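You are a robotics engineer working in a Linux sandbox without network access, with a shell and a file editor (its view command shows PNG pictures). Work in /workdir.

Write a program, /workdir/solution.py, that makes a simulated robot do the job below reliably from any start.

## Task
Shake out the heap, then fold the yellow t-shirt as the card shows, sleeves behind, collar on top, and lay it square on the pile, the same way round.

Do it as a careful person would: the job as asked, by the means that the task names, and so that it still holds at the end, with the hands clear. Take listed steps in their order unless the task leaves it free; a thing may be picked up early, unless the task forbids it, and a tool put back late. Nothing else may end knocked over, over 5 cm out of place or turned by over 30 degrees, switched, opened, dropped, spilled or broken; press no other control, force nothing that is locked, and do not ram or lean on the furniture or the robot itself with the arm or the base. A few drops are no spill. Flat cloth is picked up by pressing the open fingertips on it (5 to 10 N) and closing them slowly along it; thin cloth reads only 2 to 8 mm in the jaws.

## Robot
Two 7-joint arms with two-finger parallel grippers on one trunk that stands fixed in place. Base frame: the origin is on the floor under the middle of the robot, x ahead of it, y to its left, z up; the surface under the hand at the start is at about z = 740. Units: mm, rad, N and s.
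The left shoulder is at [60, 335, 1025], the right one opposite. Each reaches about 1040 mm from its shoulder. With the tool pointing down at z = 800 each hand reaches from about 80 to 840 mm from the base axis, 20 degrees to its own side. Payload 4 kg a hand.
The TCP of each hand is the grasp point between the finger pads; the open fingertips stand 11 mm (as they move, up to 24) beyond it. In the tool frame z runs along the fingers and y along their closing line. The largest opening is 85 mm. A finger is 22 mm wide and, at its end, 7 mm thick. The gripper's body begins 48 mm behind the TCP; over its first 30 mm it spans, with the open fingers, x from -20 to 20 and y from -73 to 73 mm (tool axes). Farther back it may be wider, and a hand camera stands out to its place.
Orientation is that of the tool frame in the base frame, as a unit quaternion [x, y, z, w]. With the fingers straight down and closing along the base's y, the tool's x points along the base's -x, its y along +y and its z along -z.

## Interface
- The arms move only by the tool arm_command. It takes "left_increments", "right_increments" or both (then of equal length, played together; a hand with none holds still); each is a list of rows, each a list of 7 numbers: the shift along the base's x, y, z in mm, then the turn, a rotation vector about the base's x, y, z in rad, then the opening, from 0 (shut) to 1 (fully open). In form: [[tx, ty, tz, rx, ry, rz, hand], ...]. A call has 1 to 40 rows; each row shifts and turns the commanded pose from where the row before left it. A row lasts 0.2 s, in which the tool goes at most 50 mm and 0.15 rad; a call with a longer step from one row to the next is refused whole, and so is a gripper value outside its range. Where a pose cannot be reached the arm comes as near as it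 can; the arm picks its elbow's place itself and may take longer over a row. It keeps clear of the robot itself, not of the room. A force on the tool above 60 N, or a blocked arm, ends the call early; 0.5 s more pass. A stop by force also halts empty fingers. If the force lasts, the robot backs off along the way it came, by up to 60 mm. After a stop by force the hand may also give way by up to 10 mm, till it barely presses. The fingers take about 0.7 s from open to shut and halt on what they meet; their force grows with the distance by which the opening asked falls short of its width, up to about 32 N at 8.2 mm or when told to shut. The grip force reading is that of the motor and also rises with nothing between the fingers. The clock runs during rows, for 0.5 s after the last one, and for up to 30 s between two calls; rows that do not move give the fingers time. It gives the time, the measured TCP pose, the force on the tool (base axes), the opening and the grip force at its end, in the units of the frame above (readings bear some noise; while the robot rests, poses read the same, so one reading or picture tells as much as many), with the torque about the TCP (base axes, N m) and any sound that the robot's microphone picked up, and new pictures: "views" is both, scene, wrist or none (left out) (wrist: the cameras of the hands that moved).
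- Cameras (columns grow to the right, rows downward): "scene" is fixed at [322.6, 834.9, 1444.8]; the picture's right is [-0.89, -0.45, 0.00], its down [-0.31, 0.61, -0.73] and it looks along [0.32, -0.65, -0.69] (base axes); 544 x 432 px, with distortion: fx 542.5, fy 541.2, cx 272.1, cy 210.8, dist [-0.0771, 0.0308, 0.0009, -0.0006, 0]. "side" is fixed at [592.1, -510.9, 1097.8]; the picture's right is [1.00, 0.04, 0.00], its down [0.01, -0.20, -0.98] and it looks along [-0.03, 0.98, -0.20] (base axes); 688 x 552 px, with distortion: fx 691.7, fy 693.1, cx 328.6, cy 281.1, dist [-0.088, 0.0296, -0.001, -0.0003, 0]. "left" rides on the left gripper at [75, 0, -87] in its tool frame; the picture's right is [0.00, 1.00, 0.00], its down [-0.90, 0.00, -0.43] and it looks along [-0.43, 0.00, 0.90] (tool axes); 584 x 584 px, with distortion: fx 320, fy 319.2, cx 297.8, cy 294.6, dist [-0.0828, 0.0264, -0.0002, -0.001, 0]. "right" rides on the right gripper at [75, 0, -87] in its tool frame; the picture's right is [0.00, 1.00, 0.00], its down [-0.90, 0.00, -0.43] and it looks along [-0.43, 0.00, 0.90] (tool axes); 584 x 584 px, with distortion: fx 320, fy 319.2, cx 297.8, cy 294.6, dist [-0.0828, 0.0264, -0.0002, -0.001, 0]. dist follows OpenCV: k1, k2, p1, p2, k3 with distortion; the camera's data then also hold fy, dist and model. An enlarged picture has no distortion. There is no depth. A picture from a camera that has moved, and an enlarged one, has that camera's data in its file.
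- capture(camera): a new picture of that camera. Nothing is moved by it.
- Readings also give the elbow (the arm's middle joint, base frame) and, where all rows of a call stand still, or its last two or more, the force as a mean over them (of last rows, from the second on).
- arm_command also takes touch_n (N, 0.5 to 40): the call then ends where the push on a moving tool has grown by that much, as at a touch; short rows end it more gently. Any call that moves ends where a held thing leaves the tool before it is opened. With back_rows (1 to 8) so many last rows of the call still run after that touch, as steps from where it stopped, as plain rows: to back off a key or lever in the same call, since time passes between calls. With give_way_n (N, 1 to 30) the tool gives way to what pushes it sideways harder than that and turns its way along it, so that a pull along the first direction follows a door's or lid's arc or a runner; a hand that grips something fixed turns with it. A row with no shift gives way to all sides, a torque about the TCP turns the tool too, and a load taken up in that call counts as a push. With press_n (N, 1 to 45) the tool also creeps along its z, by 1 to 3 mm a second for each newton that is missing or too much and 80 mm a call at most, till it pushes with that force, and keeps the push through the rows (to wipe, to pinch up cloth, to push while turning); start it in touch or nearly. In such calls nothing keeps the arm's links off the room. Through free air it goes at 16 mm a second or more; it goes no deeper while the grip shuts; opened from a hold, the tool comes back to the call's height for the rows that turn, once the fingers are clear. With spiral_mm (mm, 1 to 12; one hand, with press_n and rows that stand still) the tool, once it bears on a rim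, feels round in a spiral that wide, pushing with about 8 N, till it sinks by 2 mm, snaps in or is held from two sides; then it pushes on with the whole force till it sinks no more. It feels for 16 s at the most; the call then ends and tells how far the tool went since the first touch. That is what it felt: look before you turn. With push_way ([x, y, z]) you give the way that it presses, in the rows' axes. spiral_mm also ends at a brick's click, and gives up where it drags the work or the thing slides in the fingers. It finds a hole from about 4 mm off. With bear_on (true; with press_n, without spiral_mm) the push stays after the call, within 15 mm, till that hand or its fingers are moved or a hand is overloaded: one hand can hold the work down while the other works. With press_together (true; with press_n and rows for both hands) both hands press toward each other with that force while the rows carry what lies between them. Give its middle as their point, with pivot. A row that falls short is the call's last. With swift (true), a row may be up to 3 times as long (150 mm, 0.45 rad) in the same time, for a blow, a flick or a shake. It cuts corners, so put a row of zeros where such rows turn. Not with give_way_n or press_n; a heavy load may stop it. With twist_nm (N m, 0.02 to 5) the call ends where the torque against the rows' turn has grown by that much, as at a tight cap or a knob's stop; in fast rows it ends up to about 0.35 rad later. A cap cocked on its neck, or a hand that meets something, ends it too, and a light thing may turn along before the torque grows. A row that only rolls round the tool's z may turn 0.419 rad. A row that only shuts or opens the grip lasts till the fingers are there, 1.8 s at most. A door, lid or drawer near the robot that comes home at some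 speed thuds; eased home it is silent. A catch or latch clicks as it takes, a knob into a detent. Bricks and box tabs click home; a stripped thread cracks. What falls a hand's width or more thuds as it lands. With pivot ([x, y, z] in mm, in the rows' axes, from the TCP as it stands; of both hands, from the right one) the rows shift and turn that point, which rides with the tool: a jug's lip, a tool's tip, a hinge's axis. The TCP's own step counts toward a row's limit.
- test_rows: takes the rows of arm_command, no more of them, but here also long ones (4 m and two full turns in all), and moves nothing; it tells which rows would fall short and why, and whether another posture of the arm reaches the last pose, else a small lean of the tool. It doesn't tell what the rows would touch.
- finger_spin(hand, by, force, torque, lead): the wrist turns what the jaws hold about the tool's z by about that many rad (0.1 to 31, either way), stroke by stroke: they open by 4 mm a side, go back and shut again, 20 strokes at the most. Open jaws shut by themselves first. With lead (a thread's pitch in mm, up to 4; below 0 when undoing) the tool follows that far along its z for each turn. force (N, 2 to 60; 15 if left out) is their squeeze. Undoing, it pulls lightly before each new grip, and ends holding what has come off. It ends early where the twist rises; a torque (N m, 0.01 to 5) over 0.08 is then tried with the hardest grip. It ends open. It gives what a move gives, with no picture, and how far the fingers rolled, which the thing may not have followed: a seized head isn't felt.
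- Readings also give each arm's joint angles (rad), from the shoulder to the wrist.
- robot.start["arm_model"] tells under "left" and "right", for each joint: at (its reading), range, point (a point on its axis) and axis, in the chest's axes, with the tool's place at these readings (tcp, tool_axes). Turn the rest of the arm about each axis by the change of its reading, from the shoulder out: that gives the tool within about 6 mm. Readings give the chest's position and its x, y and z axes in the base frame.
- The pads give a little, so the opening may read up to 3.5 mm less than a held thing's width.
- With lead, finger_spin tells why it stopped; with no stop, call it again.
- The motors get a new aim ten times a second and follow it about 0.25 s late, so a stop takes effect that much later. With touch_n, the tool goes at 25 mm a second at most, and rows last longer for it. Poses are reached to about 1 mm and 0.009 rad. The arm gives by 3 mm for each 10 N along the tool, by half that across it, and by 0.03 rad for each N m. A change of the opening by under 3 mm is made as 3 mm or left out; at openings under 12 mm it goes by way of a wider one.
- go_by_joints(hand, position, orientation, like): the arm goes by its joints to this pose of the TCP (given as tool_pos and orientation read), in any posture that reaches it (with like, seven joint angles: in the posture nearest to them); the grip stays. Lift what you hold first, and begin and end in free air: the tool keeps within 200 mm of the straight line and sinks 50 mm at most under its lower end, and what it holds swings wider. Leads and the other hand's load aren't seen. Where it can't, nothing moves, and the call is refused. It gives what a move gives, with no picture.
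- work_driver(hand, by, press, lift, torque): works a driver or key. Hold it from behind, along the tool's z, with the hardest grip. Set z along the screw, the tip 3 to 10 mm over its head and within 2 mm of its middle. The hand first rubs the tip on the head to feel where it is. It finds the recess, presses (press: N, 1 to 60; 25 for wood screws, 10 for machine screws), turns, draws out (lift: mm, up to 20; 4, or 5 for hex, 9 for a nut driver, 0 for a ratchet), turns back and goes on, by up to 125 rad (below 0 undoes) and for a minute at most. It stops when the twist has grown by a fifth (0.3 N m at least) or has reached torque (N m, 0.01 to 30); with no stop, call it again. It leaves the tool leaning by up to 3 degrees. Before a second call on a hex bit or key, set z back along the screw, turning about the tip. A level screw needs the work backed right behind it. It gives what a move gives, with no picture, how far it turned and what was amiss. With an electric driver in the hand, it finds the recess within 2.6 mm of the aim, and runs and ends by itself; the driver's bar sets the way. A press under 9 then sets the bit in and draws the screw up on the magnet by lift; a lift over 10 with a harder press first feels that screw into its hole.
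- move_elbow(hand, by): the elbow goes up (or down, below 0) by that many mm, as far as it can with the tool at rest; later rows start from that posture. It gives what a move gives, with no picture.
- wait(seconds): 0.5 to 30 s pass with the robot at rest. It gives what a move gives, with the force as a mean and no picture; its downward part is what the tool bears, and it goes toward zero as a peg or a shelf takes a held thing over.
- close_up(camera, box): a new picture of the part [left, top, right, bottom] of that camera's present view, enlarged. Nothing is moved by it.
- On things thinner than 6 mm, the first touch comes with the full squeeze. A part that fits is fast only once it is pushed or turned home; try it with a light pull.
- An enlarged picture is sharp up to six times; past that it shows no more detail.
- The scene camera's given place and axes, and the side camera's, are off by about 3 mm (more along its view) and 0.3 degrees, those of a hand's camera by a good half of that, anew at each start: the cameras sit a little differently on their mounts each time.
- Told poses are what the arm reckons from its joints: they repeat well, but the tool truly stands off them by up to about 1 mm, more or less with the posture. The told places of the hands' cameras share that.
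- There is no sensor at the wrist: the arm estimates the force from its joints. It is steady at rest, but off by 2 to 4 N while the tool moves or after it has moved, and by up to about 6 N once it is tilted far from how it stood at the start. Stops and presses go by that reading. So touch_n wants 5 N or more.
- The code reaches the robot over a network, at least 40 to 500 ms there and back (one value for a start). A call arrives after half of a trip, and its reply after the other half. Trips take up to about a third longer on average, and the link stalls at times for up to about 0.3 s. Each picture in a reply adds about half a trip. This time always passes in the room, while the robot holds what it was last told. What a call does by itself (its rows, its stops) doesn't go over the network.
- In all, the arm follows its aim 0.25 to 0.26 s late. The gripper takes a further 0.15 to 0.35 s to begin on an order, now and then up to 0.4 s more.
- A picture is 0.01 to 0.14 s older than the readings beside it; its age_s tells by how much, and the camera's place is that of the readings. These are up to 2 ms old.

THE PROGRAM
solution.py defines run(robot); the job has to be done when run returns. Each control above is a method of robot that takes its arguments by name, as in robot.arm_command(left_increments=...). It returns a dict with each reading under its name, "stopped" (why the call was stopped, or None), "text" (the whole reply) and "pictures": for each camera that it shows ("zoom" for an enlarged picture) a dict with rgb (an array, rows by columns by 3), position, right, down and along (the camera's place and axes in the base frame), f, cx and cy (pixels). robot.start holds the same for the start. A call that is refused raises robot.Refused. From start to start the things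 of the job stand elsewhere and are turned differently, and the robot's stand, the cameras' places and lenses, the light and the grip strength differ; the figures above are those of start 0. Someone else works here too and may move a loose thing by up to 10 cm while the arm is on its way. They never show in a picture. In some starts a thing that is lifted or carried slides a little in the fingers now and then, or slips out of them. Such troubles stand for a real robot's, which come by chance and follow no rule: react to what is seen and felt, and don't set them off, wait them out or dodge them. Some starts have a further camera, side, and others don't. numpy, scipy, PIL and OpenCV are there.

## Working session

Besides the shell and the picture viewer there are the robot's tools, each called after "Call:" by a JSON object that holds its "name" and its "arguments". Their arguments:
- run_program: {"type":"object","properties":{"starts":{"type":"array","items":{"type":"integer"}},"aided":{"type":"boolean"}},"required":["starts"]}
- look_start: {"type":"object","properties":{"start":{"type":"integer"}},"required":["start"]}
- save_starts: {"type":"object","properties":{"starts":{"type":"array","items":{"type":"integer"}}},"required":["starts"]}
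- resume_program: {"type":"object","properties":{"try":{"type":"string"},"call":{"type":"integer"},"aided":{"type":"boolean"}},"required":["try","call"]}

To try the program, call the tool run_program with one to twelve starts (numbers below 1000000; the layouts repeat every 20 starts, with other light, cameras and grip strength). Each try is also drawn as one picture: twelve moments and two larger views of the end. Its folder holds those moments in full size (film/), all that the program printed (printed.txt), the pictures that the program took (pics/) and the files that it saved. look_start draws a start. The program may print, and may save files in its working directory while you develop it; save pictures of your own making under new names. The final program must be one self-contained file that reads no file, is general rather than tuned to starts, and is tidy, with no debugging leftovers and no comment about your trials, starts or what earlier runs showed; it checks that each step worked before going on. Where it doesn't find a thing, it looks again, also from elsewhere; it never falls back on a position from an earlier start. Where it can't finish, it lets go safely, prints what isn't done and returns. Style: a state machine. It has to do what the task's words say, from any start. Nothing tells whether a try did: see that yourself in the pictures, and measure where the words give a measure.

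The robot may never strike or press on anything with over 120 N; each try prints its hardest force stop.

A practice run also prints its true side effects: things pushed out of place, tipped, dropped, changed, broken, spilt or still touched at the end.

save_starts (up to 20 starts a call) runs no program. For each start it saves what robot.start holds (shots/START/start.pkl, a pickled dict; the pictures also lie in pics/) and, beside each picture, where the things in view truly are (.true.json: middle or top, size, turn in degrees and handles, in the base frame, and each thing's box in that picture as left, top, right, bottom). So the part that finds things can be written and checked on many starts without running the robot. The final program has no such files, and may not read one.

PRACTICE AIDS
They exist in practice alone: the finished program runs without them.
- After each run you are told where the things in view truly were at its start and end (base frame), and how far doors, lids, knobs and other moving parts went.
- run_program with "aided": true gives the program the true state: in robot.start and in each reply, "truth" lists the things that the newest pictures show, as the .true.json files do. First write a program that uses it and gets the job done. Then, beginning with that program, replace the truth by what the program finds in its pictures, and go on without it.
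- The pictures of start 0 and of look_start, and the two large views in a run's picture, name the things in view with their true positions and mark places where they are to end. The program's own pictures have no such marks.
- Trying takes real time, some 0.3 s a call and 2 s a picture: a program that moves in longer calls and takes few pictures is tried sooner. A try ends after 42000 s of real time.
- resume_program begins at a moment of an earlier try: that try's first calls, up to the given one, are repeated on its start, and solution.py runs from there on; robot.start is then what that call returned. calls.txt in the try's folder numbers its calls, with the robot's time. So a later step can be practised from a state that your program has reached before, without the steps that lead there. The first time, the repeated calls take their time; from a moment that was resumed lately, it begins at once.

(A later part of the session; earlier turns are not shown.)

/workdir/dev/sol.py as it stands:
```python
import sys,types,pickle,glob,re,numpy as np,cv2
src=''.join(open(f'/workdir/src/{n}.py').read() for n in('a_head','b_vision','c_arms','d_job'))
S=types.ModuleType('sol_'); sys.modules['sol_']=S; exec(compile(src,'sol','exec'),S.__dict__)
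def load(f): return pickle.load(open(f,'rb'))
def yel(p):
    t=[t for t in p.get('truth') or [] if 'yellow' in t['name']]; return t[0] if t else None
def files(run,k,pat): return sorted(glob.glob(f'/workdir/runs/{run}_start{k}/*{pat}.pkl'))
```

```bash
cd /workdir; sed -n 1,340p src/d_job.py
```

```text
# --------------------------------------------------------------------- job

SIDES = (-1, 1)                               # the robot's right, then its left
UPPER_HALF = np.arange(60.0, 221.0, 20.0)     # stations below the collar at which the width is read


class State(enum.Enum):
    SURVEY = "find the pile, the card and the table's edge"
    ASSESS = "find the shirt"
    SHAKE = "shake out the heap"
    SPREAD = "lay the shirt flat, face down"
    DRAW_UP = "draw the sleeves onto the table"
    FOLD_SLEEVE = "fold a side in with its sleeve"
    FOLD_CORNER = "fold a side in at the hem"
    FOLD_HEM = "fold the hem up to the collar"
    TURN_OVER = "turn the shirt over onto the pile"
    INSPECT = "check the shirt on the pile"
    LAY_AGAIN = "lay the shirt square on the pile"
    UNFOLD = "take the shirt off the pile to fold it anew"
    DONE = "done"


class GiveUp(Exception):
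    """The job can't be finished."""


def both(frame, along, z, spacing, yaws, leans=((0.0, 0.0), (0.0, 0.0))):
    """Poses of the two hands side by side across the frame, the left one on its left."""
    return {hand: within_reach(hand, pose(frame.at(along, side * spacing / 2), z, yaw, lean))
            for hand, side, yaw, lean in zip(HANDS, (1, -1), yaws, leans)}


def at_height(points, z):
    return np.column_stack([points, np.full(len(points), z)])


class Job:
    MAX_VISITS = {State.SHAKE: 22, State.SPREAD: 18, State.TURN_OVER: 12, State.ASSESS: 70}
    MAX_REFOLDS = 3
    RIGHT_REST = pose((470, -150), 1020, 30, unit(30) * 5)
    LEFT_REST = pose((400, 760), 1120, 45)
    RIGHT_HAND_LIMIT = 400.0        # the y beyond which the right arm gets in the left one's way
    TIP_GRIP = (50.0, 20.0)         # opening, and how far in from the edge the pinch is set
    HEM_GRIP = (40.0, 16.0)
    CROSS_GRIP = (28.0, 10.0)
    SLEEVE_GRIP = (32.0, 10.0)
    CORNER_GRIP = (28.0, 8.0)
    STRIP_GRIP, STRIP_SPACINGS, STRIP_TILTS = (36.0, 13.0), (80.0, 110.0), (-20.0, 28.0)
    PACKET_GRIP, PACKET_SPACING = (56.0, 16.0), 122.0
    PILE_GRIP = (36.0, 10.0)        # shallow, so as not to catch the shirt below
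    SHOULDER_GRIP = (26.0, 55.0)    # shallower still, for the upper half alone
    SHAKE_SPACING = 440.0
    SHAKE_PATH = ((165, 1175), (175, 1080), (310, 910), (450, 815), (570, 790))
    CARD_MARGIN = 10.0
    DRAW_SPACING, SLEEVES_OVERHANG, LEAST_DRAW = 170.0, 60.0, 12.0
    FIRST_HALF_WIDTH, STRIP_WIDTH = 91.5, 177.0
    SIDE_SLANT = 0.05
    SIDE_APEX = (0.42, 1.0)
    SIDE_RELEASE = 40.0
    SIDE_GIVE = 7.0
    CORNER_TURN, CORNER_OVER, CORNER_SHORT = 45.0, {-1: 27.0, 1: 15.0}, 16.0
    CORNER_APEX, CORNER_RELEASE = 48.0, (15.0, 26.0)
    HEM_HALF, HEM_BEND, HEM_ASKEW, HEM_ASIDE = 228.0, 15.0, 7.0, 9.0
    HEM_RELEASE = (50.0, 14.0)
    MOST_OVERHANG = 25.0
    PACKET_TILTS, PACKET_TOE = (-15.0, 20.0), 12.0
    PILE_LEAN, PILE_FAR, PILE_DIP, PILE_BOW, PILE_NEAR = 10.0, 150.0, 20.0, 30.0, -115.0
    PILE_ASIDE, PILE_TURN = -3.0, -1.5
    PILE_RELEASE = (56.0, 36.0, 34.0, 0.0)

    def __init__(self, robot):
        self.robot = robot
        self.arms = Arms(robot)
        self.visits = dict.fromkeys(State, 0)
        self.pile = self.pile_top = self.card = self.edge = None
        self.cloth = self.hem = self.top = self.look_again = None
        self.side = None
        self.corners_done = set()
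        self.spreads = 0
        self.face_up = self.face_known = False

    def run(self):
        steps = {State.SURVEY: self.survey, State.ASSESS: self.assess, State.SHAKE: self.shake,
                 State.SPREAD: self.spread, State.DRAW_UP: self.draw_up, State.FOLD_SLEEVE: self.fold_sleeve,
                 State.FOLD_CORNER: self.fold_corner, State.FOLD_HEM: self.fold_hem,
                 State.TURN_OVER: self.turn_over, State.INSPECT: self.inspect,
                 State.LAY_AGAIN: self.lay_again, State.UNFOLD: self.unfold}
        state = State.SURVEY
        try:
            while state is not State.DONE:
                self.visits[state] += 1
                if self.visits[state] > self.MAX_VISITS.get(state, 24):
                    raise GiveUp("it was tried too often")
                try:
                    state = self.attempt(state, steps[state])
                except (Trouble, ValueError, self.robot.Refused) as trouble:
                    print(f"Trouble in '{state.value}': {trouble}.")
                    self.put_down()
                    state = State.SURVEY if self.pile is None else State.ASSESS
        except GiveUp as reason:
            self.put_down()
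            print(f"Not done: {state.value}, and what follows it: {reason}.")

    def attempt(self, state, step):
        """Do a step and tell the next; a missed pinch is tried again after a new look."""
        try:
            return step()
        except Missed as missed:
            print(f"Missed in '{state.value}': {missed}.")
            if state in (State.SHAKE, State.SPREAD, State.DRAW_UP) or self.arms.misses > 3:
                return State.ASSESS
            self.look_again()
            return state

    def grip(self, usual):
        """Opening and inset of a pinch; each miss makes them larger."""
        return np.add(usual, np.multiply((6, 9), self.arms.misses % 4))

    # ---- looking

    def look(self, y=390.0, level=TABLE + 2):
        """The shirt, seen by the left hand's camera from above the table at that y, or from elsewhere."""
        self.look_again = partial(self.look, y, level)
        for point in ((492, y), (502, 600), (462, 150)):
            over = within_reach("left", pose(point, 1200, 0, (8, 0)))
            self.arms.move(Way({"left": over, "right": self.RIGHT_REST}, opening=FULL_OPENING))
            self.arms.unwind()
            cloth = Plan(self.arms.picture("left"), level).shirt()
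            if cloth is not None:
                low, high = cloth.outline.min(0) - 40, cloth.outline.max(0) + 40
                corners = list(itertools.product(*zip(low, high)))
                cloth = Plan(self.arms.picture("left", at_height(corners, level)), level).shirt()
            if cloth is not None:
                self.cloth = cloth
                return cloth
        raise GiveUp("the shirt isn't to be seen on the table")

    def view_pile(self, point):
        """An enlarged picture of the pile's place from above that point."""
        over = within_reach("right", pose(point - [58, 0], 1130, 0, (8, 0)))
        self.arms.move(Way({"right": over}, opening=FULL_OPENING))
        self.arms.unwind()
        corners = [self.pile.at(along, across) for along in (-170, 170) for across in (-170, 170)]
        return self.arms.picture("right", at_height(corners, self.pile_top))

    def find_pile(self):
        """Place, direction and height of the top shirt, from two views a step apart."""
        self.pile_top = self.pile_top or TABLE + 50
        for point in ((440, -60), (560, -200), (620, 20)):
            over = within_reach("right", pose(point, 1110, 0, (10, 0)))
            self.arms.move(Way({"right": over}, opening=FULL_OPENING))
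            top = Plan(self.arms.picture("right"), self.pile_top).pile_top()
            if top is None:
                continue
            self.pile = top.box(0)
            pictures = [self.view_pile(self.pile.origin + [0, step]) for step in (-130, 0)]
            tops = [Plan(picture, self.pile_top).pile_top() for picture in pictures]
            if None in tops:
                continue
            eyes = [np.asarray(picture["position"]) for picture in pictures]
            rays = [(top.middle - eye[:2]) / (eye[2] - self.pile_top) for top, eye in zip(tops, eyes)]
            self.pile_top += (tops[0].middle[1] - tops[1].middle[1]) / (rays[0][1] - rays[1][1])
            top = Plan(pictures[1], self.pile_top).pile_top()
            self.pile_top += 9      # the outline lies below the rounded top
            boxes = [top.box(about) for about in (0, 90, 180, 270)]
            self.pile = max((box for box in boxes if box.length > box.width), key=top.neckline)
            return
        self.pile = None
        raise GiveUp("the pile isn't to be seen")

    def level_at(self, point):
        return self.pile_top if self.pile.distance(point) < 30 else TABLE

    def free_depth(self, low, high):
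        """The x up to which the table is free between these values of y."""
        near = self.card[(self.card[:, 1] > low) & (self.card[:, 1] < high)]
        return near[:, 0].min(initial=850.0)

    def room_ahead(self, points):
        """How far the nearest of these points lies short of the card."""
        return min(self.free_depth(y - 20, y + 20) - x for x, y in points)

    def overhang(self, hem):
        """How far the collar hangs over the table's edge when the hem lies at that point."""
        return self.edge - (hem - self.top.ahead * SHIRT_LENGTH)[0]

    def flat_place(self):
        """Where the hem is to lie: clear of card and pile, within reach, and the collar on the table."""
        board = Box(self.pile.origin, self.pile.angle, 255, 255)
        best = (math.inf, None)
        for angle, y in itertools.product(range(-20, 21, 2), range(300, 521, 10)):
            line = Frame(np.array([self.edge + 16.0, y]), angle)
            line.origin[1] -= 220 * line.ahead[1]
            along, across = line.local(self.card)
            room = along[abs(across) < SHIRT_WIDTH / 2 + 12].min(initial=math.inf) - self.CARD_MARGIN
            hem = Frame(line.at(min(room, SHIRT_LENGTH)), angle)
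            tips = np.array([hem.at(SLEEVE_TIP[0] - SHIRT_LENGTH, side * SLEEVE_TIP[1]) for side in (-1, 1)])
            right_side = [tips[0], hem.at(-280, -210), *(hem.at(-s, -SHIRT_WIDTH / 2) for s in (0, 80, 160))]
            reach, wrist = (norm(hem.at(-15, across) - SHOULDERS["right"][:2]) for across in (-60, -325))
            overhang = self.edge - hem.at(-SHIRT_LENGTH)[0]
            cost = (0.5 * max(overhang + 15, 0) + 0.6 * max(overhang - 35, 0)
                    + 0.8 * max(self.edge + 40 - tips[:, 0].min(), 0)
                    + 10 * max(25 - board.distance(right_side).min(), 0)
                    + 0.6 * max(wrist - 730, 0) + 10 * max(reach - 975, 0) + 0.4 * abs(angle) + 0.02 * y)
            if cost < best[0]:
                best = (cost, hem)
        return best[1]

    def find_top(self, hem):
        """The middle of the flat shirt's top edge, pointing down to the hem."""
        axis = self.cloth.middle_line(hem, np.arange(-230.0, -39.0, 10.0))
        along, across = axis.local(self.cloth.outline)
        points = [self.cloth.outline[np.argmin(np.where(abs(across - side * 55) < 35, along, 0))]
                  for side in (-1, 1)]
        neck = np.mean(points, 0)
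        if neck[0] < self.edge + 2:
            return Frame(axis.at(-SHIRT_LENGTH + 5), axis.angle)
        return Frame(neck, heading(axis.at(-60) - neck))

    def lies_flat(self, hem):
        """Whether the shirt lies fully open, its hem away from the robot."""
        if abs(wrap(hem.angle)) > 30:
            return False
        top = self.find_top(hem)
        length = top.local(hem.origin)[0]
        body = self.cloth.sides(top, np.arange(210.0, length - 30, 10.0))
        across = top.local(self.cloth.outline)[1]
        return (length > SHIRT_LENGTH - 50 and np.ptp(body, axis=1).min() > SHIRT_WIDTH - 30
                and min(across.max(), -across.min()) > SHIRT_WIDTH / 2 - 5)

    # ---- moving cloth

    def put_down(self):
        """Lay whatever is still held on the free part of the table, and lift the hands."""
        arms = self.arms
        for _ in range(3):
            try:
                held = [hand for hand in HANDS if arms.holds(hand)]
                idle = [hand for hand in HANDS if hand not in held]
                if idle:
                    arms.move(Way(arms.offset(idle), opening=40),
                              Way({h: arms.offset([h], up=max(900 - arms.pose[h][2], 0))[h] for h in idle}))
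                if held:
                    self.lay_loose(held)
                return
            except (Trouble, self.robot.Refused) as trouble:
                print(f"Trouble in putting the shirt down: {trouble}.")

    def lay_loose(self, held):
        """Let go of what lies on the table; trail what hangs out along its free strip first."""
        arms = self.arms
        middle = np.mean([arms.pose[hand][:3] for hand in held], 0)
        if middle[2] > TABLE + 130 or self.pile.distance(middle[:2]) < 30:
            x = self.sideways_line().origin[0] - (70 if "right" in held else 0)
            path = [(middle[:2], 1175), *((np.array([x, y]), z) for y, z in self.SHAKE_PATH)]
            if len(held) == 1:
                hand, = held
                aside = {"right": self.RIGHT_REST} if hand == "left" else {"left": self.LEFT_REST}
                ways = [{hand: within_reach(hand, pose(place, z, 30))} for place, z in path]
                arms.move(Way(aside), *map(Way, ways))
            else:
                arms.move(*(Way(arms.offset(held, place - middle[:2], z - middle[2])) for place, z in path))
        elif middle[2] > TABLE + 40:
            arms.move(Way(arms.offset(held, up=TABLE + 30 - middle[2]), step=25))
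        arms.let_go(held, 50)

    def shake_between(self, poses):
        """Flick what hangs from both hands to and fro."""
        back = {hand: shifted(target, (-70, 0)) for hand, target in poses.items()}
        self.arms.carry(*(Way(p, step=140) for p in (poses, back, back, poses, poses, back, back, poses, poses)),
                        swift=True)

    def arc(self, goals, height, count):
        """Ways along an arch of that height from where the hands are."""
        ways = []
        for part in np.linspace(0, 1, count + 1)[1:]:
            share = 0.3 * (1 - math.cos(math.pi * part)) + 0.4 * part
            lift = height * math.sin(math.pi * part)
            start = self.arms.pose
            ways.append(Way({hand: within_reach(hand, shifted(start[hand] + (goal - start[hand]) * share, up=lift))
                             for hand, goal in goals.items()}))
        return ways

    def sideways_line(self, y=0.0):
        """A line along the table's free strip, with the left hand to go on its far side."""
        middle = min((self.edge + self.free_depth(170, 520)) / 2 - 12, 535)
        return Frame(np.array([middle, y]), -90)

    # ---- states

    def survey(self):
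        self.arms.move(Way({"left": pose((492, 400), 1200, 0, (8, 0)), "right": self.RIGHT_REST},
                           opening=FULL_OPENING))
        plan = Plan(self.arms.picture("left"), TABLE)
        self.edge = plan.table_edge()
        self.card = plan.card()
        if self.card is None:
            self.card = np.empty((0, 2))
        self.find_pile()
        if abs(wrap(self.pile.angle)) > 60:
            raise GiveUp("the pile points a way that the hands can't lay a shirt")
        return State.ASSESS

    def assess(self):
        cloth = self.look()
        if self.pile.distance(cloth.middle) < 30:
            return State.INSPECT
        hem = self.hem = cloth.hem()
        if hem is None:
            return State.SHAKE
        extent = -hem.local(cloth.outline)[0].min()
        short = extent < SHIRT_LENGTH - 80 and hem.at(-extent)[0] > self.edge + 10
        if not self.face_known:
            if short:
                # A top that has flopped over shows the other face than the rest.
                self.face_up = cloth.neckline(hem) < 0.4
            else:
                self.face_up = cloth.neckline(Frame(hem.origin, hem.angle + 180)) > 0.52
        if self.face_up or short or not self.lies_flat(hem):
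            return State.SPREAD if self.spreads < 4 else State.SHAKE
        self.top = self.find_top(hem)
        self.side, self.corners_done = -1, set()
        if (self.overhang(hem.origin) > self.SLEEVES_OVERHANG and self.draw_grips()[1] > self.LEAST_DRAW
                and self.visits[State.DRAW_UP] <= self.visits[State.SPREAD]):
            return State.DRAW_UP
        return State.FOLD_SLEEVE

    def heap_grips(self, inset):
        """Pinch poses at the two corners within reach that lie widest apart; misses lead on to others."""
        pairs = itertools.combinations(self.cloth.corners(self.edge + 15), 2)
        pairs = [(right, left) for right, left in pairs if norm(left - right) > 150]
        pairs.sort(key=lambda p: 3 * max(p[0][1] - self.RIGHT_HAND_LIMIT, 0) - norm(p[1] - p[0]))
        for right, left in pairs[self.arms.misses // 2:]:
            line = heading(left - right)
            points = (left - unit(line) * inset, right + unit(line) * inset)
            with contextlib.suppress(Trouble):
                return {hand: pinch_pose(hand, point, self.level_at(point), line)
                        for hand, point in zip(HANDS, points)}
        raise GiveUp("the heap shows no corners to take it by")
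```

```bash
cd /workdir; sed -n 341,680p src/d_job.py
```

```text
    def shake(self):
        arms = self.arms
        self.face_known, self.spreads = False, 0
        opening, inset = self.grip(self.TIP_GRIP)
        targets = self.heap_grips(inset)
        arms.pinch(targets, opening, clearance=135)
        yaws = np.array([90, np.clip(targets["right"][3], -90, 100)])
        front, high = Frame(np.array([520.0, 380.0]), 0), 1185
        spacing = np.clip(norm(targets["left"][:2] - targets["right"][:2]) - 10, 290, 390)
        arms.move(Way(arms.offset(HANDS, up=50), step=25), Way(both(front, 0, high, spacing, yaws)))
        slack = arms.tension()
        while spacing < self.SHAKE_SPACING and arms.tension() - slack < 4.0:
            spacing = min(spacing + 50, self.SHAKE_SPACING)
            arms.move(Way(both(front, 0, high, spacing, yaws)))
        if arms.tension() - slack >= 4.0:
            spacing -= 25
        self.shake_between(both(front, 0, high, spacing, yaws))
        line = self.sideways_line()
        leans = (unit(0) * 20, unit(75) * 36)
        narrowing = (790, 910, 1080), (min(320, spacing - 20), spacing - 20, spacing)
        arms.move(Way(both(Frame(line.at(-300), -45), 0, high, spacing, yaws - [45, 0], ((0, 0), leans[1]))),
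                  *(Way(both(line, -y, z, np.interp(z, *narrowing), yaws - [85, 0], leans))
                    for y, z in self.SHAKE_PATH))
        arms.let_go(HANDS, 60)
        return State.ASSESS

    def spread(self):
        arms, hem = self.arms, self.hem
        self.face_known = False
        self.spreads += 1
        place = self.flat_place()
        # Which hand takes which corner decides the face that comes to lie on top.
        crossed = self.face_up
        line = hem.angle + (-90 if crossed else 90)
        direct = abs(wrap(line - 90)) < 115
        if not direct:
            crossed, line = not crossed, line + 180
        line = 90 + wrap(line - 90)
        opening, inset = self.grip(self.CROSS_GRIP if crossed else self.HEM_GRIP)
        sides = np.array([-1, 1] if crossed else [1, -1])
        if crossed:
            # A pinch across the very corner turns over without leaving a band along the hem.
            outline = self.cloth.rounded(4)
            outward = [unit(hem.angle + side * 45) for side in sides]
            points = [outline[np.argmax(outline @ way)] - way * inset for way in outward]
            askew = sides * 45
            yaws = line - 180 * (line + askew > 165)
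            held, sweep = (inset + opening / 2) * 0.7 + 30, 30
            spacing = min(SHIRT_WIDTH - 1.41 * (inset + opening / 4), norm(points[0] - points[1]) + 10)
        else:
            yaws = np.full(2, line if line < 135 else line - 180)
            points = self.cloth.grip_points(hem, inset, np.ptp(self.cloth.sides(hem, [-25])) - 44)
            askew = np.array([0, 40 if line > 135 else 0])
            held, sweep = inset + opening / 2, 0
            spacing = norm(points[0] - points[1])
            spacing += np.clip(SHIRT_WIDTH - 48 - spacing, -4, 12)
        try:
            targets = {hand: pinch_pose(hand, point, TABLE, yaw)
                       for hand, point, yaw in zip(HANDS, points, yaws + askew)}
        except Trouble:
            return State.SHAKE
        arms.pinch(targets, opening)
        yaws = yaws + 90 - line
        start_yaws = np.array([targets[hand][3] for hand in HANDS])
        front = Frame(np.array([480.0, 370.0]), 0)
        halfway = Frame((np.mean(points, 0) + [520, 370]) / 2, 0.4 * (line - 90))
        arms.move(Way(arms.offset(HANDS, up=40), step=20),
                  Way(both(halfway, 0, 930, spacing, 0.4 * start_yaws + 0.6 * yaws, ((0, 0), unit(60) * 20))),
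                  Way(both(front, 0, 1220, spacing, yaws)))
        self.shake_between(both(front, 0, 1220, spacing, yaws))
        if not direct:
            line = self.sideways_line(230)
            arms.move(*(Way(both(line, along, z, spacing, yaws - 90))
                        for along, z in ((-200, 1210), (-260, 1120), (-230, 950), (0, TABLE + 25))))
            arms.let_go(HANDS, opening)
            self.face_up, self.face_known = self.face_up != crossed, True
            return State.ASSESS
        behind = Frame(place.at((self.edge - 55 - place.origin[0]) / place.ahead[0]), 0)
        yaws_there, leans = yaws + place.angle, (place.ahead * 20, (0, 0))
        end = Way(both(place, -held, TABLE + 12, spacing, yaws_there, leans), step=25)
        arms.carry(Way(both(behind, 0, 1200, spacing, yaws)), Way(both(behind, 0, 1050, spacing, yaws)),
                   Way(both(place, -held - 60, 800, spacing, yaws_there, leans), step=110), end, swift=True)
        arms.let_go(HANDS, opening, place.ahead * sweep)
        return State.ASSESS

    def draw_grips(self):
        """Two points on the flat shirt's hem, and how far they can be drawn toward the card."""
        points = self.cloth.grip_points(self.hem, self.grip(self.STRIP_GRIP)[1], self.DRAW_SPACING)
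        return points, min(self.overhang(self.hem.origin) - self.MOST_OVERHANG, self.room_ahead(points) - 24)

    def draw(self, distance, height):
        """Pull the held hem along at that height, the hands leaning back from the card."""
        arms, ahead = self.arms, self.top.ahead
        drawn = {hand: within_reach(hand, arms.pose[hand] + pose(ahead * distance, height, 0, ahead * 15))
                 for hand in HANDS}
        arms.carry(Way(arms.offset(HANDS, up=10), step=15), Way(drawn, step=15))

    def draw_up(self):
        opening, _ = self.grip(self.STRIP_GRIP)
        points, distance = self.draw_grips()
        self.arms.pinch({hand: pinch_pose(hand, point, TABLE, self.hem.angle + 90)
                         for hand, point in zip(HANDS, points)}, opening)
        with contextlib.suppress(Slipped):
            self.draw(distance, 12)
        self.arms.let_go(HANDS, 28)
        return State.ASSESS

    def reach(self, side, stations):
        """How far out that side of the shirt lies, at these distances below its top."""
        return side * self.cloth.sides(self.top, stations)[:, max(side, 0)]

    def strip_width(self):
        return float(np.median(self.reach(-1, UPPER_HALF) + self.reach(1, UPPER_HALF)))

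    def hem_corner(self, side):
        """The outermost point of that side near the hem, and how far out it lies."""
        outline = self.cloth.rounded(6)
        outline = outline[self.top.local(outline)[0] > 280]
        if not len(outline):
            raise Trouble("the shirt no longer lies at full length")
        corner = outline[np.argmax(outline @ (self.top.left * side + 0.2 * self.top.ahead))]
        return corner, side * self.top.local(corner)[1]

    def next_fold(self):
        """Look, and tell what is still to be folded in."""
        self.look()
        for self.side in SIDES:
            if self.reach(self.side, UPPER_HALF[:5]).max() > FOLDED_WIDTH / 2 + 40:
                return State.FOLD_SLEEVE
        self.top.origin = self.cloth.middle_line(self.top, UPPER_HALF).at(140) - 140 * self.top.ahead
        width = self.strip_width()
        if abs(width - FOLDED_WIDTH) > 50:
            raise Trouble("the sides didn't fold in to the card's width")
        for self.side in SIDES:
            if self.hem_corner(self.side)[1] - width / 2 > (40 if self.side in self.corners_done else -5):
                return State.FOLD_CORNER
        self.top = self.cloth.middle_line(self.top, UPPER_HALF)
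        return State.FOLD_HEM

    def carry_edge(self, ways, opening, sweep=(0.0, 0.0)):
        """Carry what the left hand holds and let go; the next look tells if it slipped out early."""
        with contextlib.suppress(Slipped):
            self.arms.move(*ways)
        self.arms.let_go(["left"], opening, sweep)
        return self.next_fold()

    def fold_sleeve(self):
        """Carry the sleeve across; the side follows it most of the way to the hem."""
        top, side = self.top, self.side
        out = top.left * side
        opening, inset = self.grip(self.SLEEVE_GRIP)
        board = Box(self.pile.origin, self.pile.angle, 250, 250)
        outline = self.cloth.rounded(10)
        outline = outline[(top.local(outline)[0] < 200) & (outline[:, 0] > self.edge + 25)]
        point = outline[np.argmax(outline @ out)] - out * inset
        while board.distance(point + out * opening / 2) < 18:
            point -= out * 3
        self.arms.pinch({"left": pinch_pose("left", point, TABLE, top.angle)}, opening)
        half = self.FIRST_HALF_WIDTH
        if side == SIDES[1]:
            # The second side makes up the width, as far as the collar stays in the middle.
            half = np.clip(self.STRIP_WIDTH - np.median(self.reach(-side, UPPER_HALF[:3])), 78, 94)
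        radius = side * top.local(point)[1] - half - self.SIDE_GIVE
        across = -2 * radius * (out + top.ahead * self.SIDE_SLANT)
        share, rise = self.SIDE_APEX
        path = ((0.3 * share, 0.65 * rise * radius), (share, rise * radius), (1, self.SIDE_RELEASE))
        return self.carry_edge([Way({"left": pose(point + across * part, TABLE + z, top.angle)}, step=28)
                                for part, z in path], opening)

    def fold_corner(self):
        top, side = self.top, self.side
        out = top.left * side
        opening, inset = self.grip(self.CORNER_GRIP)
        corner, reach = self.hem_corner(side)
        self.arms.pinch({"left": pinch_pose("left", corner - out * inset, TABLE, top.angle, 28)}, opening)
        self.corners_done.add(side)
        length = self.cloth.ends(top, 0, 40)[1]
        across = (self.strip_width() - min(reach + 20, SHIRT_WIDTH / 2) + inset + opening / 2 + 2
                  - self.CORNER_OVER[side])
        height, sweep = self.CORNER_RELEASE
        goal = pose(top.at(length - self.CORNER_SHORT, side * across), TABLE + height,
                    top.angle + side * self.CORNER_TURN, top.ahead * 22 + out * 35)
        return self.carry_edge(self.arc({"left": goal}, self.CORNER_APEX, 8), opening, -out * sweep)

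    def strip_grips(self, opening, inset):
        """Two points on the strip's end, clear of its sides and of the card, and their inset."""
        cloth, top = self.cloth, self.top
        width = np.ptp(cloth.sides(top, [cloth.ends(top, 0, 50)[1] - 25]))
        spacing = np.clip(width - 50, *self.STRIP_SPACINGS)
        inset += max(opening / 2 + 12 - self.room_ahead(cloth.grip_points(top, inset, spacing)), 0)
        return cloth.grip_points(top, inset, spacing), inset

    def fold_hem(self):
        arms, top = self.arms, self.top
        opening, inset = self.grip(self.STRIP_GRIP)
        points, inset = self.strip_grips(opening, inset)
        along, across = top.local(points)
        hem, spacing = along.mean() + inset, np.ptp(across)
        targets = {hand: pinch_pose(hand, point, TABLE + 3, top.angle + 90, tilt)
                   for hand, point, tilt in zip(HANDS, points, self.STRIP_TILTS)}
        arms.pinch(targets, opening)
        # Folded over the table's edge, the shirt would fall; so it is first drawn toward the card.
        draw = max(min(self.overhang(top.at(hem)) - self.MOST_OVERHANG, self.room_ahead(points) - 8), 0)
        top = self.top = Frame(top.at(draw), top.angle)
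        height, sweep = self.HEM_RELEASE
        landing = hem - 2 * self.HEM_HALF + self.HEM_BEND + inset + opening / 2
        goals = {}
        for hand, side, tilt in zip(HANDS, (1, -1), self.STRIP_TILTS):
            targets[hand] = shifted(targets[hand], top.ahead * draw)
            place = top.at(landing + side * self.HEM_ASKEW / 2, self.HEM_ASIDE + side * spacing / 2)
            yaw = 2 * (top.angle + 90) - targets[hand][3]
            goals[hand] = within_reach(hand, pose(place, TABLE + height, yaw, unit(yaw) * tilt))
        try:
            if draw:
                self.draw(draw, 25)
            arms.carry(*self.arc(goals, 145 - height / 2, 12))
        except Slipped as slipped:
            print(f"The hem slipped: {slipped}.")
            if top.local(arms.pose["left"][:2])[0] > landing + 120:
                back = {hand: shifted(target, top.ahead * -opening, 15) for hand, target in targets.items()}
                arms.move(*self.arc(back, 0.3 * norm(back["left"][:2] - arms.pose["left"][:2]), 12))
                arms.let_go(HANDS, opening, top.ahead * 15)
                return self.next_fold()
            arms.move(Way(goals, step=25))
        arms.let_go(HANDS, opening, top.ahead * -sweep)
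        cloth = self.look(top.at(FOLDED_LENGTH)[1], TABLE + 14)
        fold, width = cloth.ends(top, 0, 50)[1], cloth.box(top.angle).width
        if abs(hem - self.HEM_HALF - fold) > 45 or width > FOLDED_WIDTH + 45:
            raise Trouble("the hem didn't come to lie at the collar")
        return State.TURN_OVER

    def lay_on_pile(self, toward_fold, level, grip, thickness=1.0):
        """Lift the packet by its fold and draw it onto the pile from the far side."""
        arms = self.arms
        opening, inset = grip
        fold = self.cloth.ends(toward_fold, 0, 50)[1]
        stations = fold - np.arange(20.0, 171.0, 10.0)
        on_table = sum(toward_fold.at(station)[0] > self.edge + 10 for station in stations)
        axis = self.cloth.middle_line(toward_fold, stations[:max(on_table, 6)])
        left, right = sorted(self.cloth.grip_points(axis, inset, self.PACKET_SPACING), key=lambda p: -p[1])
        start = Frame((left + right) / 2, wrap(axis.angle, 180))
        targets = {hand: pinch_pose(hand, point, level, start.angle + 90, tilt)
                   for hand, point, tilt in zip(HANDS, (left, right), self.PACKET_TILTS)}
        arms.pinch(targets, opening, thickness=thickness)
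        tilts = np.array([targets[hand][4:] @ start.left for hand in HANDS])
        skew = (left - right) @ axis.ahead
        held = inset + opening / 2
        hanging = FOLDED_LENGTH + 5 - held
        high = self.pile_top + hanging + 40

        def over(frame, along, z, collar, toe=1.0, lean=0.0):
            """The hands' poses with the collar lying behind (-1), below (0) or ahead of them (1)."""
            leans = [frame.left * tilt + frame.ahead * lean
                     for tilt in tilts + np.array([-1, 1]) * self.PACKET_TOE * toe]
            poses = both(frame, along, z, self.PACKET_SPACING, [frame.angle + 90] * 2, leans)
            # Each hand keeps its own distance from the collar, so that the shirt hangs plumb.
            turn = math.pi / 2 * collar
            return {hand: shifted(poses[hand], frame.ahead * -math.sin(turn) * side * skew / 2,
                                  math.cos(turn) * side * skew / 2) for hand, side in zip(HANDS, (1, -1))}

        pile = Frame(self.pile.at(0, self.PILE_ASIDE), self.pile.angle + self.PILE_TURN)
        collar = -round(axis.ahead @ start.ahead)
        arms.carry(Way(over(start, 8 * collar, level + 37, collar, 0), step=18),
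                   Way(over(start, 50 * collar, level + 132, collar / 2, 0.5)),
                   Way(over(start, 70 * collar, high, 0)), Way(over(pile, self.PILE_FAR, high, 0), step=35))
        # The ends dip behind the pile; its edge then draws both halves taut.
        opening, height, sweep, rise = self.PILE_RELEASE
        first, last = np.array([self.PILE_FAR, hanging - self.PILE_DIP]), np.array([held + self.PILE_NEAR, height])
        ways = []
        for part in np.linspace(0, 1, 9):
            along, z = first + (last - first) * part + [0, 0.63 * self.PILE_BOW * math.sin(math.pi * part)]
            ways.append(Way(over(pile, along, self.pile_top + z, part, 1 - part, self.PILE_LEAN * part), step=20))
        arms.carry(*ways)
        arms.let_go(HANDS, opening, pile.ahead * -sweep, rise)
        return State.INSPECT

    def turn_over(self):
        self.find_pile()
        return self.lay_on_pile(self.top, TABLE + 8, self.PACKET_GRIP, 1.0 if self.arms.misses else 4.0)

    def look_on_pile(self):
        self.look_again = self.look_on_pile
        self.arms.move(Way({"left": pose((600, 400), 1000, 45)}, opening=FULL_OPENING))
        self.cloth = Plan(self.view_pile(self.pile.origin), self.pile_top + 14).shirt()
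        if self.cloth is None:
            raise Trouble("the shirt isn't on the pile")
        return self.cloth

    def folding_faults(self):
        cloth = self.cloth
        box = cloth.box(self.pile.angle)
        sides = cloth.sides(box, np.linspace(-0.46, 0.38, 36) * box.length) * SIDES
        collar = cloth.neckline(box)
        checks = {f"it measures {box.width:.0f} x {box.length:.0f} mm":
                  max(abs(box.length - FOLDED_LENGTH), abs(box.width - FOLDED_WIDTH)) <= MOST_OFF,
                  "cloth sticks out at a side": (sides - np.median(sides, 0)).max() <= MOST_STICKING_OUT,
                  "its collar doesn't show in the middle": collar > 0.4 and cloth.neckline(box, 12) > 0.75 * collar}
        return [fault for fault, passed in checks.items() if not passed]

    def edge_offset(self):
        """How far the worst of the shirt's four edges lies off the pile's."""
        along, across = self.pile.local(self.cloth.outline)
        reach = np.array([[along.max(), across.max()], [-along.min(), -across.min()]])
        return abs(reach - (FOLDED_LENGTH / 2, FOLDED_WIDTH / 2)).max()

    def inspect(self):
        box = self.look_on_pile().box(self.pile.angle)
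        faults, offset = self.folding_faults(), self.edge_offset()
        if offset > MOST_OFF:
            if not faults and self.visits[State.LAY_AGAIN] < self.visits[State.TURN_OVER]:
                return State.LAY_AGAIN
            faults.append(f"an edge lies {offset:.0f} mm off the pile's")
        if not faults:
            print(f"Done: the shirt is {box.width:.0f} x {box.length:.0f} mm, "
                  f"its edges within {offset:.0f} mm of the pile's.")
        elif self.visits[State.UNFOLD] < self.MAX_REFOLDS:
            print(f"Folding the shirt anew: {'; '.join(faults)}.")
            return State.UNFOLD
        else:
            print(f"Not done: the shirt is on the pile, but {'; '.join(faults)}.")
        return State.DONE

    def lay_again(self):
        return self.lay_on_pile(self.cloth.box(self.pile.angle + 180), self.pile_top + 10, self.PILE_GRIP)

    def unfold(self):
        """Lift the shirt by its left shoulder, so that it falls open, and trail it onto the table."""
        self.face_known, self.spreads = False, 0
        opening, inset = self.grip(self.SHOULDER_GRIP)
        cloth = self.cloth
        shoulder = cloth.outline[np.argmax(cloth.outline @ unit(self.pile.angle + 45))]
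        point = shoulder + unit(heading(cloth.middle - shoulder)) * inset
        self.arms.move(Way({"right": self.RIGHT_REST}))
        self.arms.pinch({"left": pinch_pose("left", point, self.level_at(point) + 12, 45)}, opening)
        self.lay_loose(["left"])
        return State.ASSESS


def run(robot):
    Job(robot).run()
```

```bash
cd /workdir/dev; cat t_fin2.py; cat t_collar.py; cat t_insp.py; ls ../runs | tail -20
```

```text
# final shirt against the blue one, both from the program's own pictures
import sys; sys.path.insert(0,'/workdir/dev')
from sol import *
from t_fan import stages
exec(re.search(r'PILES=.*',open('/workdir/dev/exp_base.py').read()).group(0))
for spec in sys.argv[1].split('/'):
  run,ks=spec.split(':')
  for k in ks.split(','):
    st,pk,pl,fin=map(load,stages(run,k)); x,y,a=PILES[int(k)%20]; F=S.Frame(np.array([x,y]),a)
    def ext(c):
        al,ac=F.local(c.outline); return np.array([al.min(),al.max(),ac.min(),ac.max()])
    B=ext(S.Plan(pl,786).pile_top()); c=S.Plan(fin,806).shirt(); Y=ext(c)
    print(k,'blue',B.round().astype(int),'size',np.round([B[1]-B[0],B[3]-B[2]]).astype(int),'yellow size',np.round([Y[1]-Y[0],Y[3]-Y[2]]).astype(int),'edges fold/neck/right/left',(Y-B).round().astype(int))
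import sys; sys.path.insert(0,'/workdir/dev')
from sol import *
from t_fan import stages
exec(re.search(r'PILES=.*',open('/workdir/dev/exp_base.py').read()).group(0))
for run in sys.argv[1].split(','):
    for d in sorted(glob.glob(f'/workdir/runs/{run}_start*')):
        k=d.split('start')[-1]
        try:
            st,pk,pl,fin=stages(run,k)
            if fin==pl: continue
        except Exception: continue
        x,y,a=PILES[int(k)%20]; c=S.Plan(load(fin),809).shirt(); b=c.box(a); F=S.Frame(b.origin,b.angle)
        sc=[c.neckline(S.Frame(b.at(0,o),b.angle),2) for o in range(-32,33,4)]
        P=S.Frame(np.array([x,y]),a); o=-32+4*np.average(np.arange(17),weights=np.array(sc)**8)
        print(run,k,f'collar {o:4.0f} own, {P.local(b.at(100,o))[1]:4.0f} pile; turn {b.angle-a:3.0f}',' '.join(f'{c.neckline(b,w):.2f}' for w in (8,12,17,45)))
import sys; sys.path.insert(0,'/workdir/dev')
from sol import *
from t_fan import stages
import time
exec(re.search(r'PILES=.*',open('/workdir/dev/exp_base.py').read()).group(0))
for run in sys.argv[1].split(','):
    for d in sorted(glob.glob(f'/workdir/runs/{run}_start*')):
        k=d.split('start')[-1]
        try:
            st,pk,pl,fin=stages(run,k)
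            if fin==pl: continue
        except Exception: continue
        x,y,a=PILES[int(k)%20]; J=S.Job.__new__(S.Job); J.pile=S.Plan(load(pl),787).pile_top().box(a); J.cloth=S.Plan(load(fin),810).shirt()
        b=J.cloth.box(a); print(run,k,f'{b.width:.0f}x{b.length:.0f} off {J.edge_offset():.0f}',J.folding_faults())
021_start9
021_start99
022_start200
022_start201
022_start202
022_start203
022_start204
022_start205
022_start206
022_start211
022_start213
022_start214
022_start218
022_start219
023_start224
023_start227
023_start229
023_start230
023_start232
023_start239
```

```bash
cd /workdir; cat dev/exp_base.py; for s in 239 230; do echo == $s; cat runs/023_start$s/printed.txt | tail -20; ls runs/023_start$s | head -60; done
```

```text
# ======== development layer (not part of the final program)
import time, pickle, sys, traceback
_T0=time.time(); _LOG=open('log.txt','w')
def say(*a): print(*a,file=_LOG,flush=True)
PILES= {0: (511.0, -29.0, -2.0), 1: (505.0, -7.0, 11.0), 2: (613.0, -4.0, 10.0), 3: (615.0, -6.0, -17.0), 4: (536.0, -6.0, -7.0), 5: (559.0, -3.0, 3.0), 6: (596.0, -9.0, 17.0), 7: (606.0, -1.0, 24.0), 8: (575.0, -2.0, -9.0), 9: (626.0, -36.0, 3.0), 10: (632.0, -5.0, 14.0), 11: (600.0, -15.0, 16.0), 12: (507.0, -3.0, 5.0), 13: (526.0, -3.0, 15.0), 14: (575.0, -8.0, -20.0), 15: (593.0, -19.0, 15.0), 16: (594.0, -1.0, -8.0), 17: (609.0, -15.0, 2.0), 18: (607.0, -14.0, 7.0), 19: (552.0, -5.0, -7.0)}
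def which(p): return min(PILES,key=lambda k:norm(np.subtract(PILES[k],(*p.origin,p.angle))*[1,1,2]))
def _where():
    f=sys._getframe(2); names=[]
    while f:
        n=f.f_code.co_name
        if n not in('send','move','run','attempt','carry_edge','carry','next_fold','<genexpr>','<listcomp>','<module>','picture','run_exp') and 'self' in f.f_locals and type(f.f_locals['self']).__name__ in('Job','Arms','Exp') and n not in names: names.append(n)
        f=f.f_back
    return '.'.join(names[::-1])
class Spy:
    def __init__(s,r): s.r=r; s.start=r.start; s.Refused=r.Refused; s.n=0; s.calls=0; s.last=r.start; s.job=None
    def __getattr__(s,n): return getattr(s.r,n)
    def arm_command(s,**kw):
        l=s.last=s.r.arm_command(**kw); s.calls+=1
        def tip(h):
            z=Rotation.from_quat(l[h+'_orientation']).apply(UP); return np.round(np.array(l[h+'_tool_pos'])+22*z).astype(int).tolist()
        say(f"[{_where()}] #{s.calls} t={l['time_s']:.0f} real={time.time()-_T0:.0f}",*[f"{h[0]}:{tip(h)} F{np.round(l[h+'_wrist_force']).astype(int).tolist()} w{l[h+'_grip_width']:.1f} g{l[h+'_grip_force']:.0f} J{np.round(l[h+'_joint angles'],1).tolist()}".replace(', ',',') for h in HANDS if h+'_increments' in kw])
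        if s.job is not None and 'press_n' not in kw:
            for h in HANDS:
                if h+'_increments' in kw and len(kw[h+'_increments'])<40:
                    P=s.job.arms.pose[h]; e=norm(np.array(tip(h))-P[:3]); a=(Rotation.from_quat(l[h+'_orientation'])*rotation_of(P).inv()).magnitude()
                    if e>11 or a>.06: say('     ! off',h,round(e),round(a,2),np.round(P).astype(int).tolist(),l[h+'_joint angles'])
        for ln in l['text'].split('\n'):
            if ln and not ln.startswith(('time_s','left_','right_','chest','left joints','right joints')): say('     >',ln[:300])
        return l
    def go_by_joints(s,**kw):
        say('     go_by_joints',kw['hand'],s.last[kw['hand']+'_joint angles']); l=s.last=s.r.go_by_joints(**kw); s.calls+=1; say('       ->',l[kw['hand']+'_joint angles'],l[kw['hand']+'_tool_pos'],l['stopped']); return l
    def wait(s,seconds): s.calls+=1; say('     wait'); return s.r.wait(seconds=seconds)
    def keep(s,r,key,name):
        s.n+=1; s.calls+=1; nm=f'{s.n:02d}_{name}'
        with open(nm+'.pkl','wb') as f: pickle.dump({**r['pictures'][key],'truth':r.get('truth')},f)
        for t in r.get('truth') or []:
            if 'yellow' in t['name'] and key=='zoom' and 'survey' not in name: say('     truth',nm,{k:(np.round(v).astype(int).tolist() if isinstance(v,list) else v) for k,v in t.items() if k in('top_z','own_corners','neck','lies_open','corners')})
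        return r
    def capture(s,camera): return s.keep(s.r.capture(camera=camera),camera,_where().split('.')[0]+'_'+camera)
    def close_up(s,camera,box): return s.keep(s.r.close_up(camera=camera,box=box),'zoom',_where().split('.')[0]+'_'+camera+'zoom')
def rr(f): return None if f is None else (np.round(f.origin).astype(int).tolist(),round(float(f.angle),1))+((round(f.length),round(f.width)) if isinstance(f,Box) else ())
== 239
Folding the shirt anew: its collar doesn't show in the middle.
out of time
shakes 1 spreads 1 real 4545
01_survey_rightzoom.pkl
02_survey_rightzoom.pkl
03_assess_leftzoom.pkl
04_assess_leftzoom.pkl
05_assess_leftzoom.pkl
06_assess_leftzoom.pkl
07_fold_sleeve_leftzoom.pkl
08_fold_sleeve_leftzoom.pkl
09_fold_corner_leftzoom.pkl
10_fold_corner_leftzoom.pkl
11_fold_hem_leftzoom.pkl
12_turn_over_rightzoom.pkl
13_turn_over_rightzoom.pkl
14_inspect_rightzoom.pkl
15_assess_leftzoom.pkl
calls.txt
film
film.png
log.txt
pics
printed.txt
solution.py
== 230
Done: the shirt is 188 x 236 mm, its edges within 9 mm of the pile's.
forced refold
out of time
shakes 2 spreads 1 real 4737
01_survey_rightzoom.pkl
02_survey_rightzoom.pkl
03_assess_leftzoom.pkl
04_assess_leftzoom.pkl
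05_assess_leftzoom.pkl
06_fold_sleeve_leftzoom.pkl
07_fold_sleeve_leftzoom.pkl
08_fold_corner_leftzoom.pkl
09_fold_corner_leftzoom.pkl
10_fold_hem_leftzoom.pkl
11_turn_over_rightzoom.pkl
12_turn_over_rightzoom.pkl
13_inspect_rightzoom.pkl
14_assess_leftzoom.pkl
15_assess_leftzoom.pkl
calls.txt
film
film.png
log.txt
pics
printed.txt
solution.py
```

```bash
cd /workdir/dev; python3 t_fin2.py 022:219,204,214,213,218,211,200,201,202,203,205,206/023:239,224,227,229,230,232; python3 t_collar.py 021,022,023
```

```text
219 blue [-107  112  -91   93] size [219 184] yellow size [229 207] edges fold/neck/right/left [  1  11 -14   8]
204 blue [-112  106  -93   89] size [218 182] yellow size [213 186] edges fold/neck/right/left [-13 -18   1   5]
214 blue [-110  108  -91   92] size [218 183] yellow size [223 179] edges fold/neck/right/left [-2  3  4  0]
213 blue [-111  108  -89   93] size [219 183] yellow size [229 190] edges fold/neck/right/left [-4  7 -8 -1]
218 blue [-111  110  -87   96] size [220 184] yellow size [223 181] edges fold/neck/right/left [-10  -7   2   0]
211 blue [-111  110  -91   95] size [221 186] yellow size [242 191] edges fold/neck/right/left [-4 17 -2  3]
200 blue [-111  107  -92   92] size [219 184] yellow size [225 176] edges fold/neck/right/left [-2  4  5 -3]
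201 blue [-108  112  -89   95] size [220 184] yellow size [228 197] edges fold/neck/right/left [ -5   2 -13   0]
202 blue [-111  108  -90   93] size [219 182] yellow size [231 185] edges fold/neck/right/left [-12  -1  -5  -3]
203 blue [-111  109  -98   96] size [221 193] yellow size [227 188] edges fold/neck/right/left [ -5   1  -5 -10]
205 blue [-112  109  -92   93] size [221 184] yellow size [230 181] edges fold/neck/right/left [-5  4 -1 -4]
206 blue [-108  111  -89   94] size [219 183] yellow size [233 194] edges fold/neck/right/left [ 1 15 -3  7]
239 blue [-111  110  -90   96] size [221 186] yellow size [233 190] edges fold/neck/right/left [-7  5 -4  0]
224 blue [-110  111  -93   92] size [220 185] yellow size [222 181] edges fold/neck/right/left [-5 -3  6  2]
227 blue [-112  107  -89   94] size [219 183] yellow size [229 186] edges fold/neck/right/left [-11  -1  -4  -1]
229 blue [-110  108  -92   90] size [218 182] yellow size [226 183] edges fold/neck/right/left [-6  2 -8 -7]
230 blue [-109  111  -92   94] size [220 186] yellow size [239 192] edges fold/neck/right/left [-10   8  -6   0]
232 blue [-110  107  -88   94] size [217 182] yellow size [221 186] edges fold/neck/right/left [-8 -5 -8 -4]
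021 124 collar   -8 own,  -12 pile; turn   0 0.80 0.80 0.80 0.80
021 139 collar   12 own,   16 pile; turn   3 0.61 0.86 0.96 0.96
021 159 collar    2 own,   10 pile; turn   3 1.00 1.00 1.00 1.00
021 179 collar    5 own,   12 pile; turn   1 0.90 0.90 0.90 0.90
021 199 collar    1 own,   17 pile; turn   3 0.80 0.80 0.80 0.80
021 99 collar   27 own,   38 pile; turn   5 0.22 0.45 0.66 0.92
022 200 collar   10 own,   16 pile; turn   3 0.77 0.79 0.79 0.79
022 201 collar    3 own,   -4 pile; turn  -3 0.78 0.78 0.78 0.78
022 202 collar  -22 own,  -29 pile; turn  -2 0.41 0.48 0.63 0.76
022 203 collar    1 own,   -7 pile; turn   1 0.84 0.84 0.84 0.84
022 204 collar    9 own,   16 pile; turn   3 0.71 0.73 0.74 0.74
022 205 collar    8 own,    2 pile; turn  -1 0.76 0.81 0.81 0.81
022 206 collar    4 own,   18 pile; turn   5 1.00 1.00 1.00 1.00
022 211 collar    3 own,    7 pile; turn   1 0.84 0.84 0.84 0.84
022 213 collar    8 own,   11 pile; turn   3 0.76 0.76 0.76 0.76
022 214 collar    1 own,    9 pile; turn   4 0.87 0.87 0.87 0.87
022 218 collar    4 own,    5 pile; turn  -2 0.71 0.71 0.71 0.71
022 219 collar   -7 own,   -7 pile; turn   3 0.87 0.91 0.91 0.91
023 224 collar   13 own,   18 pile; turn   0 0.52 0.81 1.00 1.00
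023 227 collar   -9 own,    2 pile; turn   3 0.76 0.77 0.77 0.77
023 229 collar    8 own,   -5 pile; turn  -2 0.80 0.80 0.80 0.80
023 230 collar   -4 own,   -8 pile; turn  -0 0.85 0.85 0.85 0.85
023 232 collar  -16 own,  -26 pile; turn  -3 0.52 0.65 0.74 0.74
023 239 collar  -20 own,  -16 pile; turn   3 0.49 0.51 0.69 0.81
```

```bash
cd /workdir; grep -h "truth.*inspect" runs/023_start*/log.txt | cut -c1-400; grep -h "strip top\|packet\|final" runs/023_start*/log.txt | cut -c1-330
```

```text
     truth 14_inspect_rightzoom {'corners': [[622, 66, 808], [444, 95, 824], [417, -75, 816], [616, -86, 810]], 'top_z': 835.0, 'own_corners': [[633, 7, 816], [623, -55, 815], [534, 48, 812], [510, -44, 808]], 'lies_open': 0.24, 'neck': [622, -2, 820]}
     truth 13_inspect_rightzoom {'corners': [[723, -25, 805], [638, 109, 810], [476, 23, 823], [543, -125, 815]], 'top_z': 835.0, 'own_corners': [[665, 72, 812], [678, 13, 815], [625, -1, 817], [622, -38, 819]], 'lies_open': 0.25, 'neck': [690, 35, 806]}
     truth 13_inspect_rightzoom {'corners': [[725, -127, 813], [710, 40, 804], [521, 39, 825], [523, -122, 815]], 'top_z': 838.0, 'own_corners': [[699, -39, 797], [713, -89, 805], [634, 7, 827], [638, -63, 806]], 'lies_open': 0.25, 'neck': [722, -39, 797]}
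     truth 13_inspect_rightzoom {'corners': [[749, -75, 798], [709, 86, 800], [523, 59, 822], [543, -123, 813]], 'top_z': 834.0, 'own_corners': [[700, 40, 799], [695, -5, 805], [635, 26, 817], [645, -45, 821]], 'lies_open': 0.27, 'neck': [737, 12, 797]}
     truth 14_inspect_rightzoom {'corners': [[597, -91, 814], [589, 70, 806], [396, 73, 819], [403, -98, 810]], 'top_z': 832.0, 'own_corners': [[587, 30, 808], [590, -37, 808], [536, -8, 812], [501, -23, 808]], 'lies_open': 0.25, 'neck': [596, -22, 806]}
     truth 14_inspect_rightzoom {'corners': [[651, 62, 800], [458, 85, 819], [440, -81, 812], [642, -105, 801]], 'top_z': 837.0, 'own_corners': [[621, 29, 800], [641, -26, 803], [557, 40, 826], [556, -53, 817]], 'lies_open': 0.26, 'neck': [652, -38, 797]}
     strip top ([310, 371], -2.0) [[-69, -90, -90, -90, -86, -85, -84, -82, -83, -83, -81], [58, 90, 90, 88, 86, 85, 85, 83, 81, 76, 69]]
     packet ([423, 369], -3.6, 219, 186)
     final ([533, -1], -6.7, 219, 180) [-4.  5.] 0.3
     strip top ([330, 557], -18.6) [[-74, -89, -90, -88, -86, -85, -84, -83, -82, -79, -80], [61, 90, 89, 87, 86, 85, 85, 83, 81, 79, 74]]
     packet ([450, 520], -20.9, 215, 177)
     final ([594, -1], 27.3, 223, 180) [-9.  2.] 2.9
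     strip top ([325, 337], -5.2) [[-92, -91, -88, -86, -87, -85, -86, -88, -88, -82, -80], [87, 90, 89, 87, 87, 85, 83, 81, 76, 71, 63]]
     packet ([431, 333], -8.7, 219, 179)
     final ([625, -46], 0.9, 224, 174) [-1. -8.] -2.1
     strip top ([307, 434], -8.6) [[-88, -94, -95, -95, -93, -93, -93, -91, -88, -84, -76], [60, 95, 95, 94, 93, 93, 89, 82, 78, 72, 62]]
     packet ([439, 421], -12.4, 221, 188)
     final ([633, -7], 13.5, 236, 188) [-0. -3.] -0.7
     strip top ([336, 409], -10.5) [[-76, -86, -89, -89, -89, -90, -90, -89, -88, -86, -81], [45, 85, 90, 88, 88, 91, 92, 92, 92, 87, 77]]
     packet ([459, 391], -13.2, 214, 186)
     final ([499, -8], 2.8, 218, 179) [-6. -6.] -2.5
     strip top ([296, 393], -1.6) [[-79, -89, -90, -90, -90, -89, -87, -84, -81, -76, -71], [73, 90, 90, 88, 90, 89, 83, 80, 74, 68, 55]]
     packet ([438, 386], 0.0, 221, 185)
     final ([553, -7], -3.9, 228, 186) [ 2. -4.] 2.7
```

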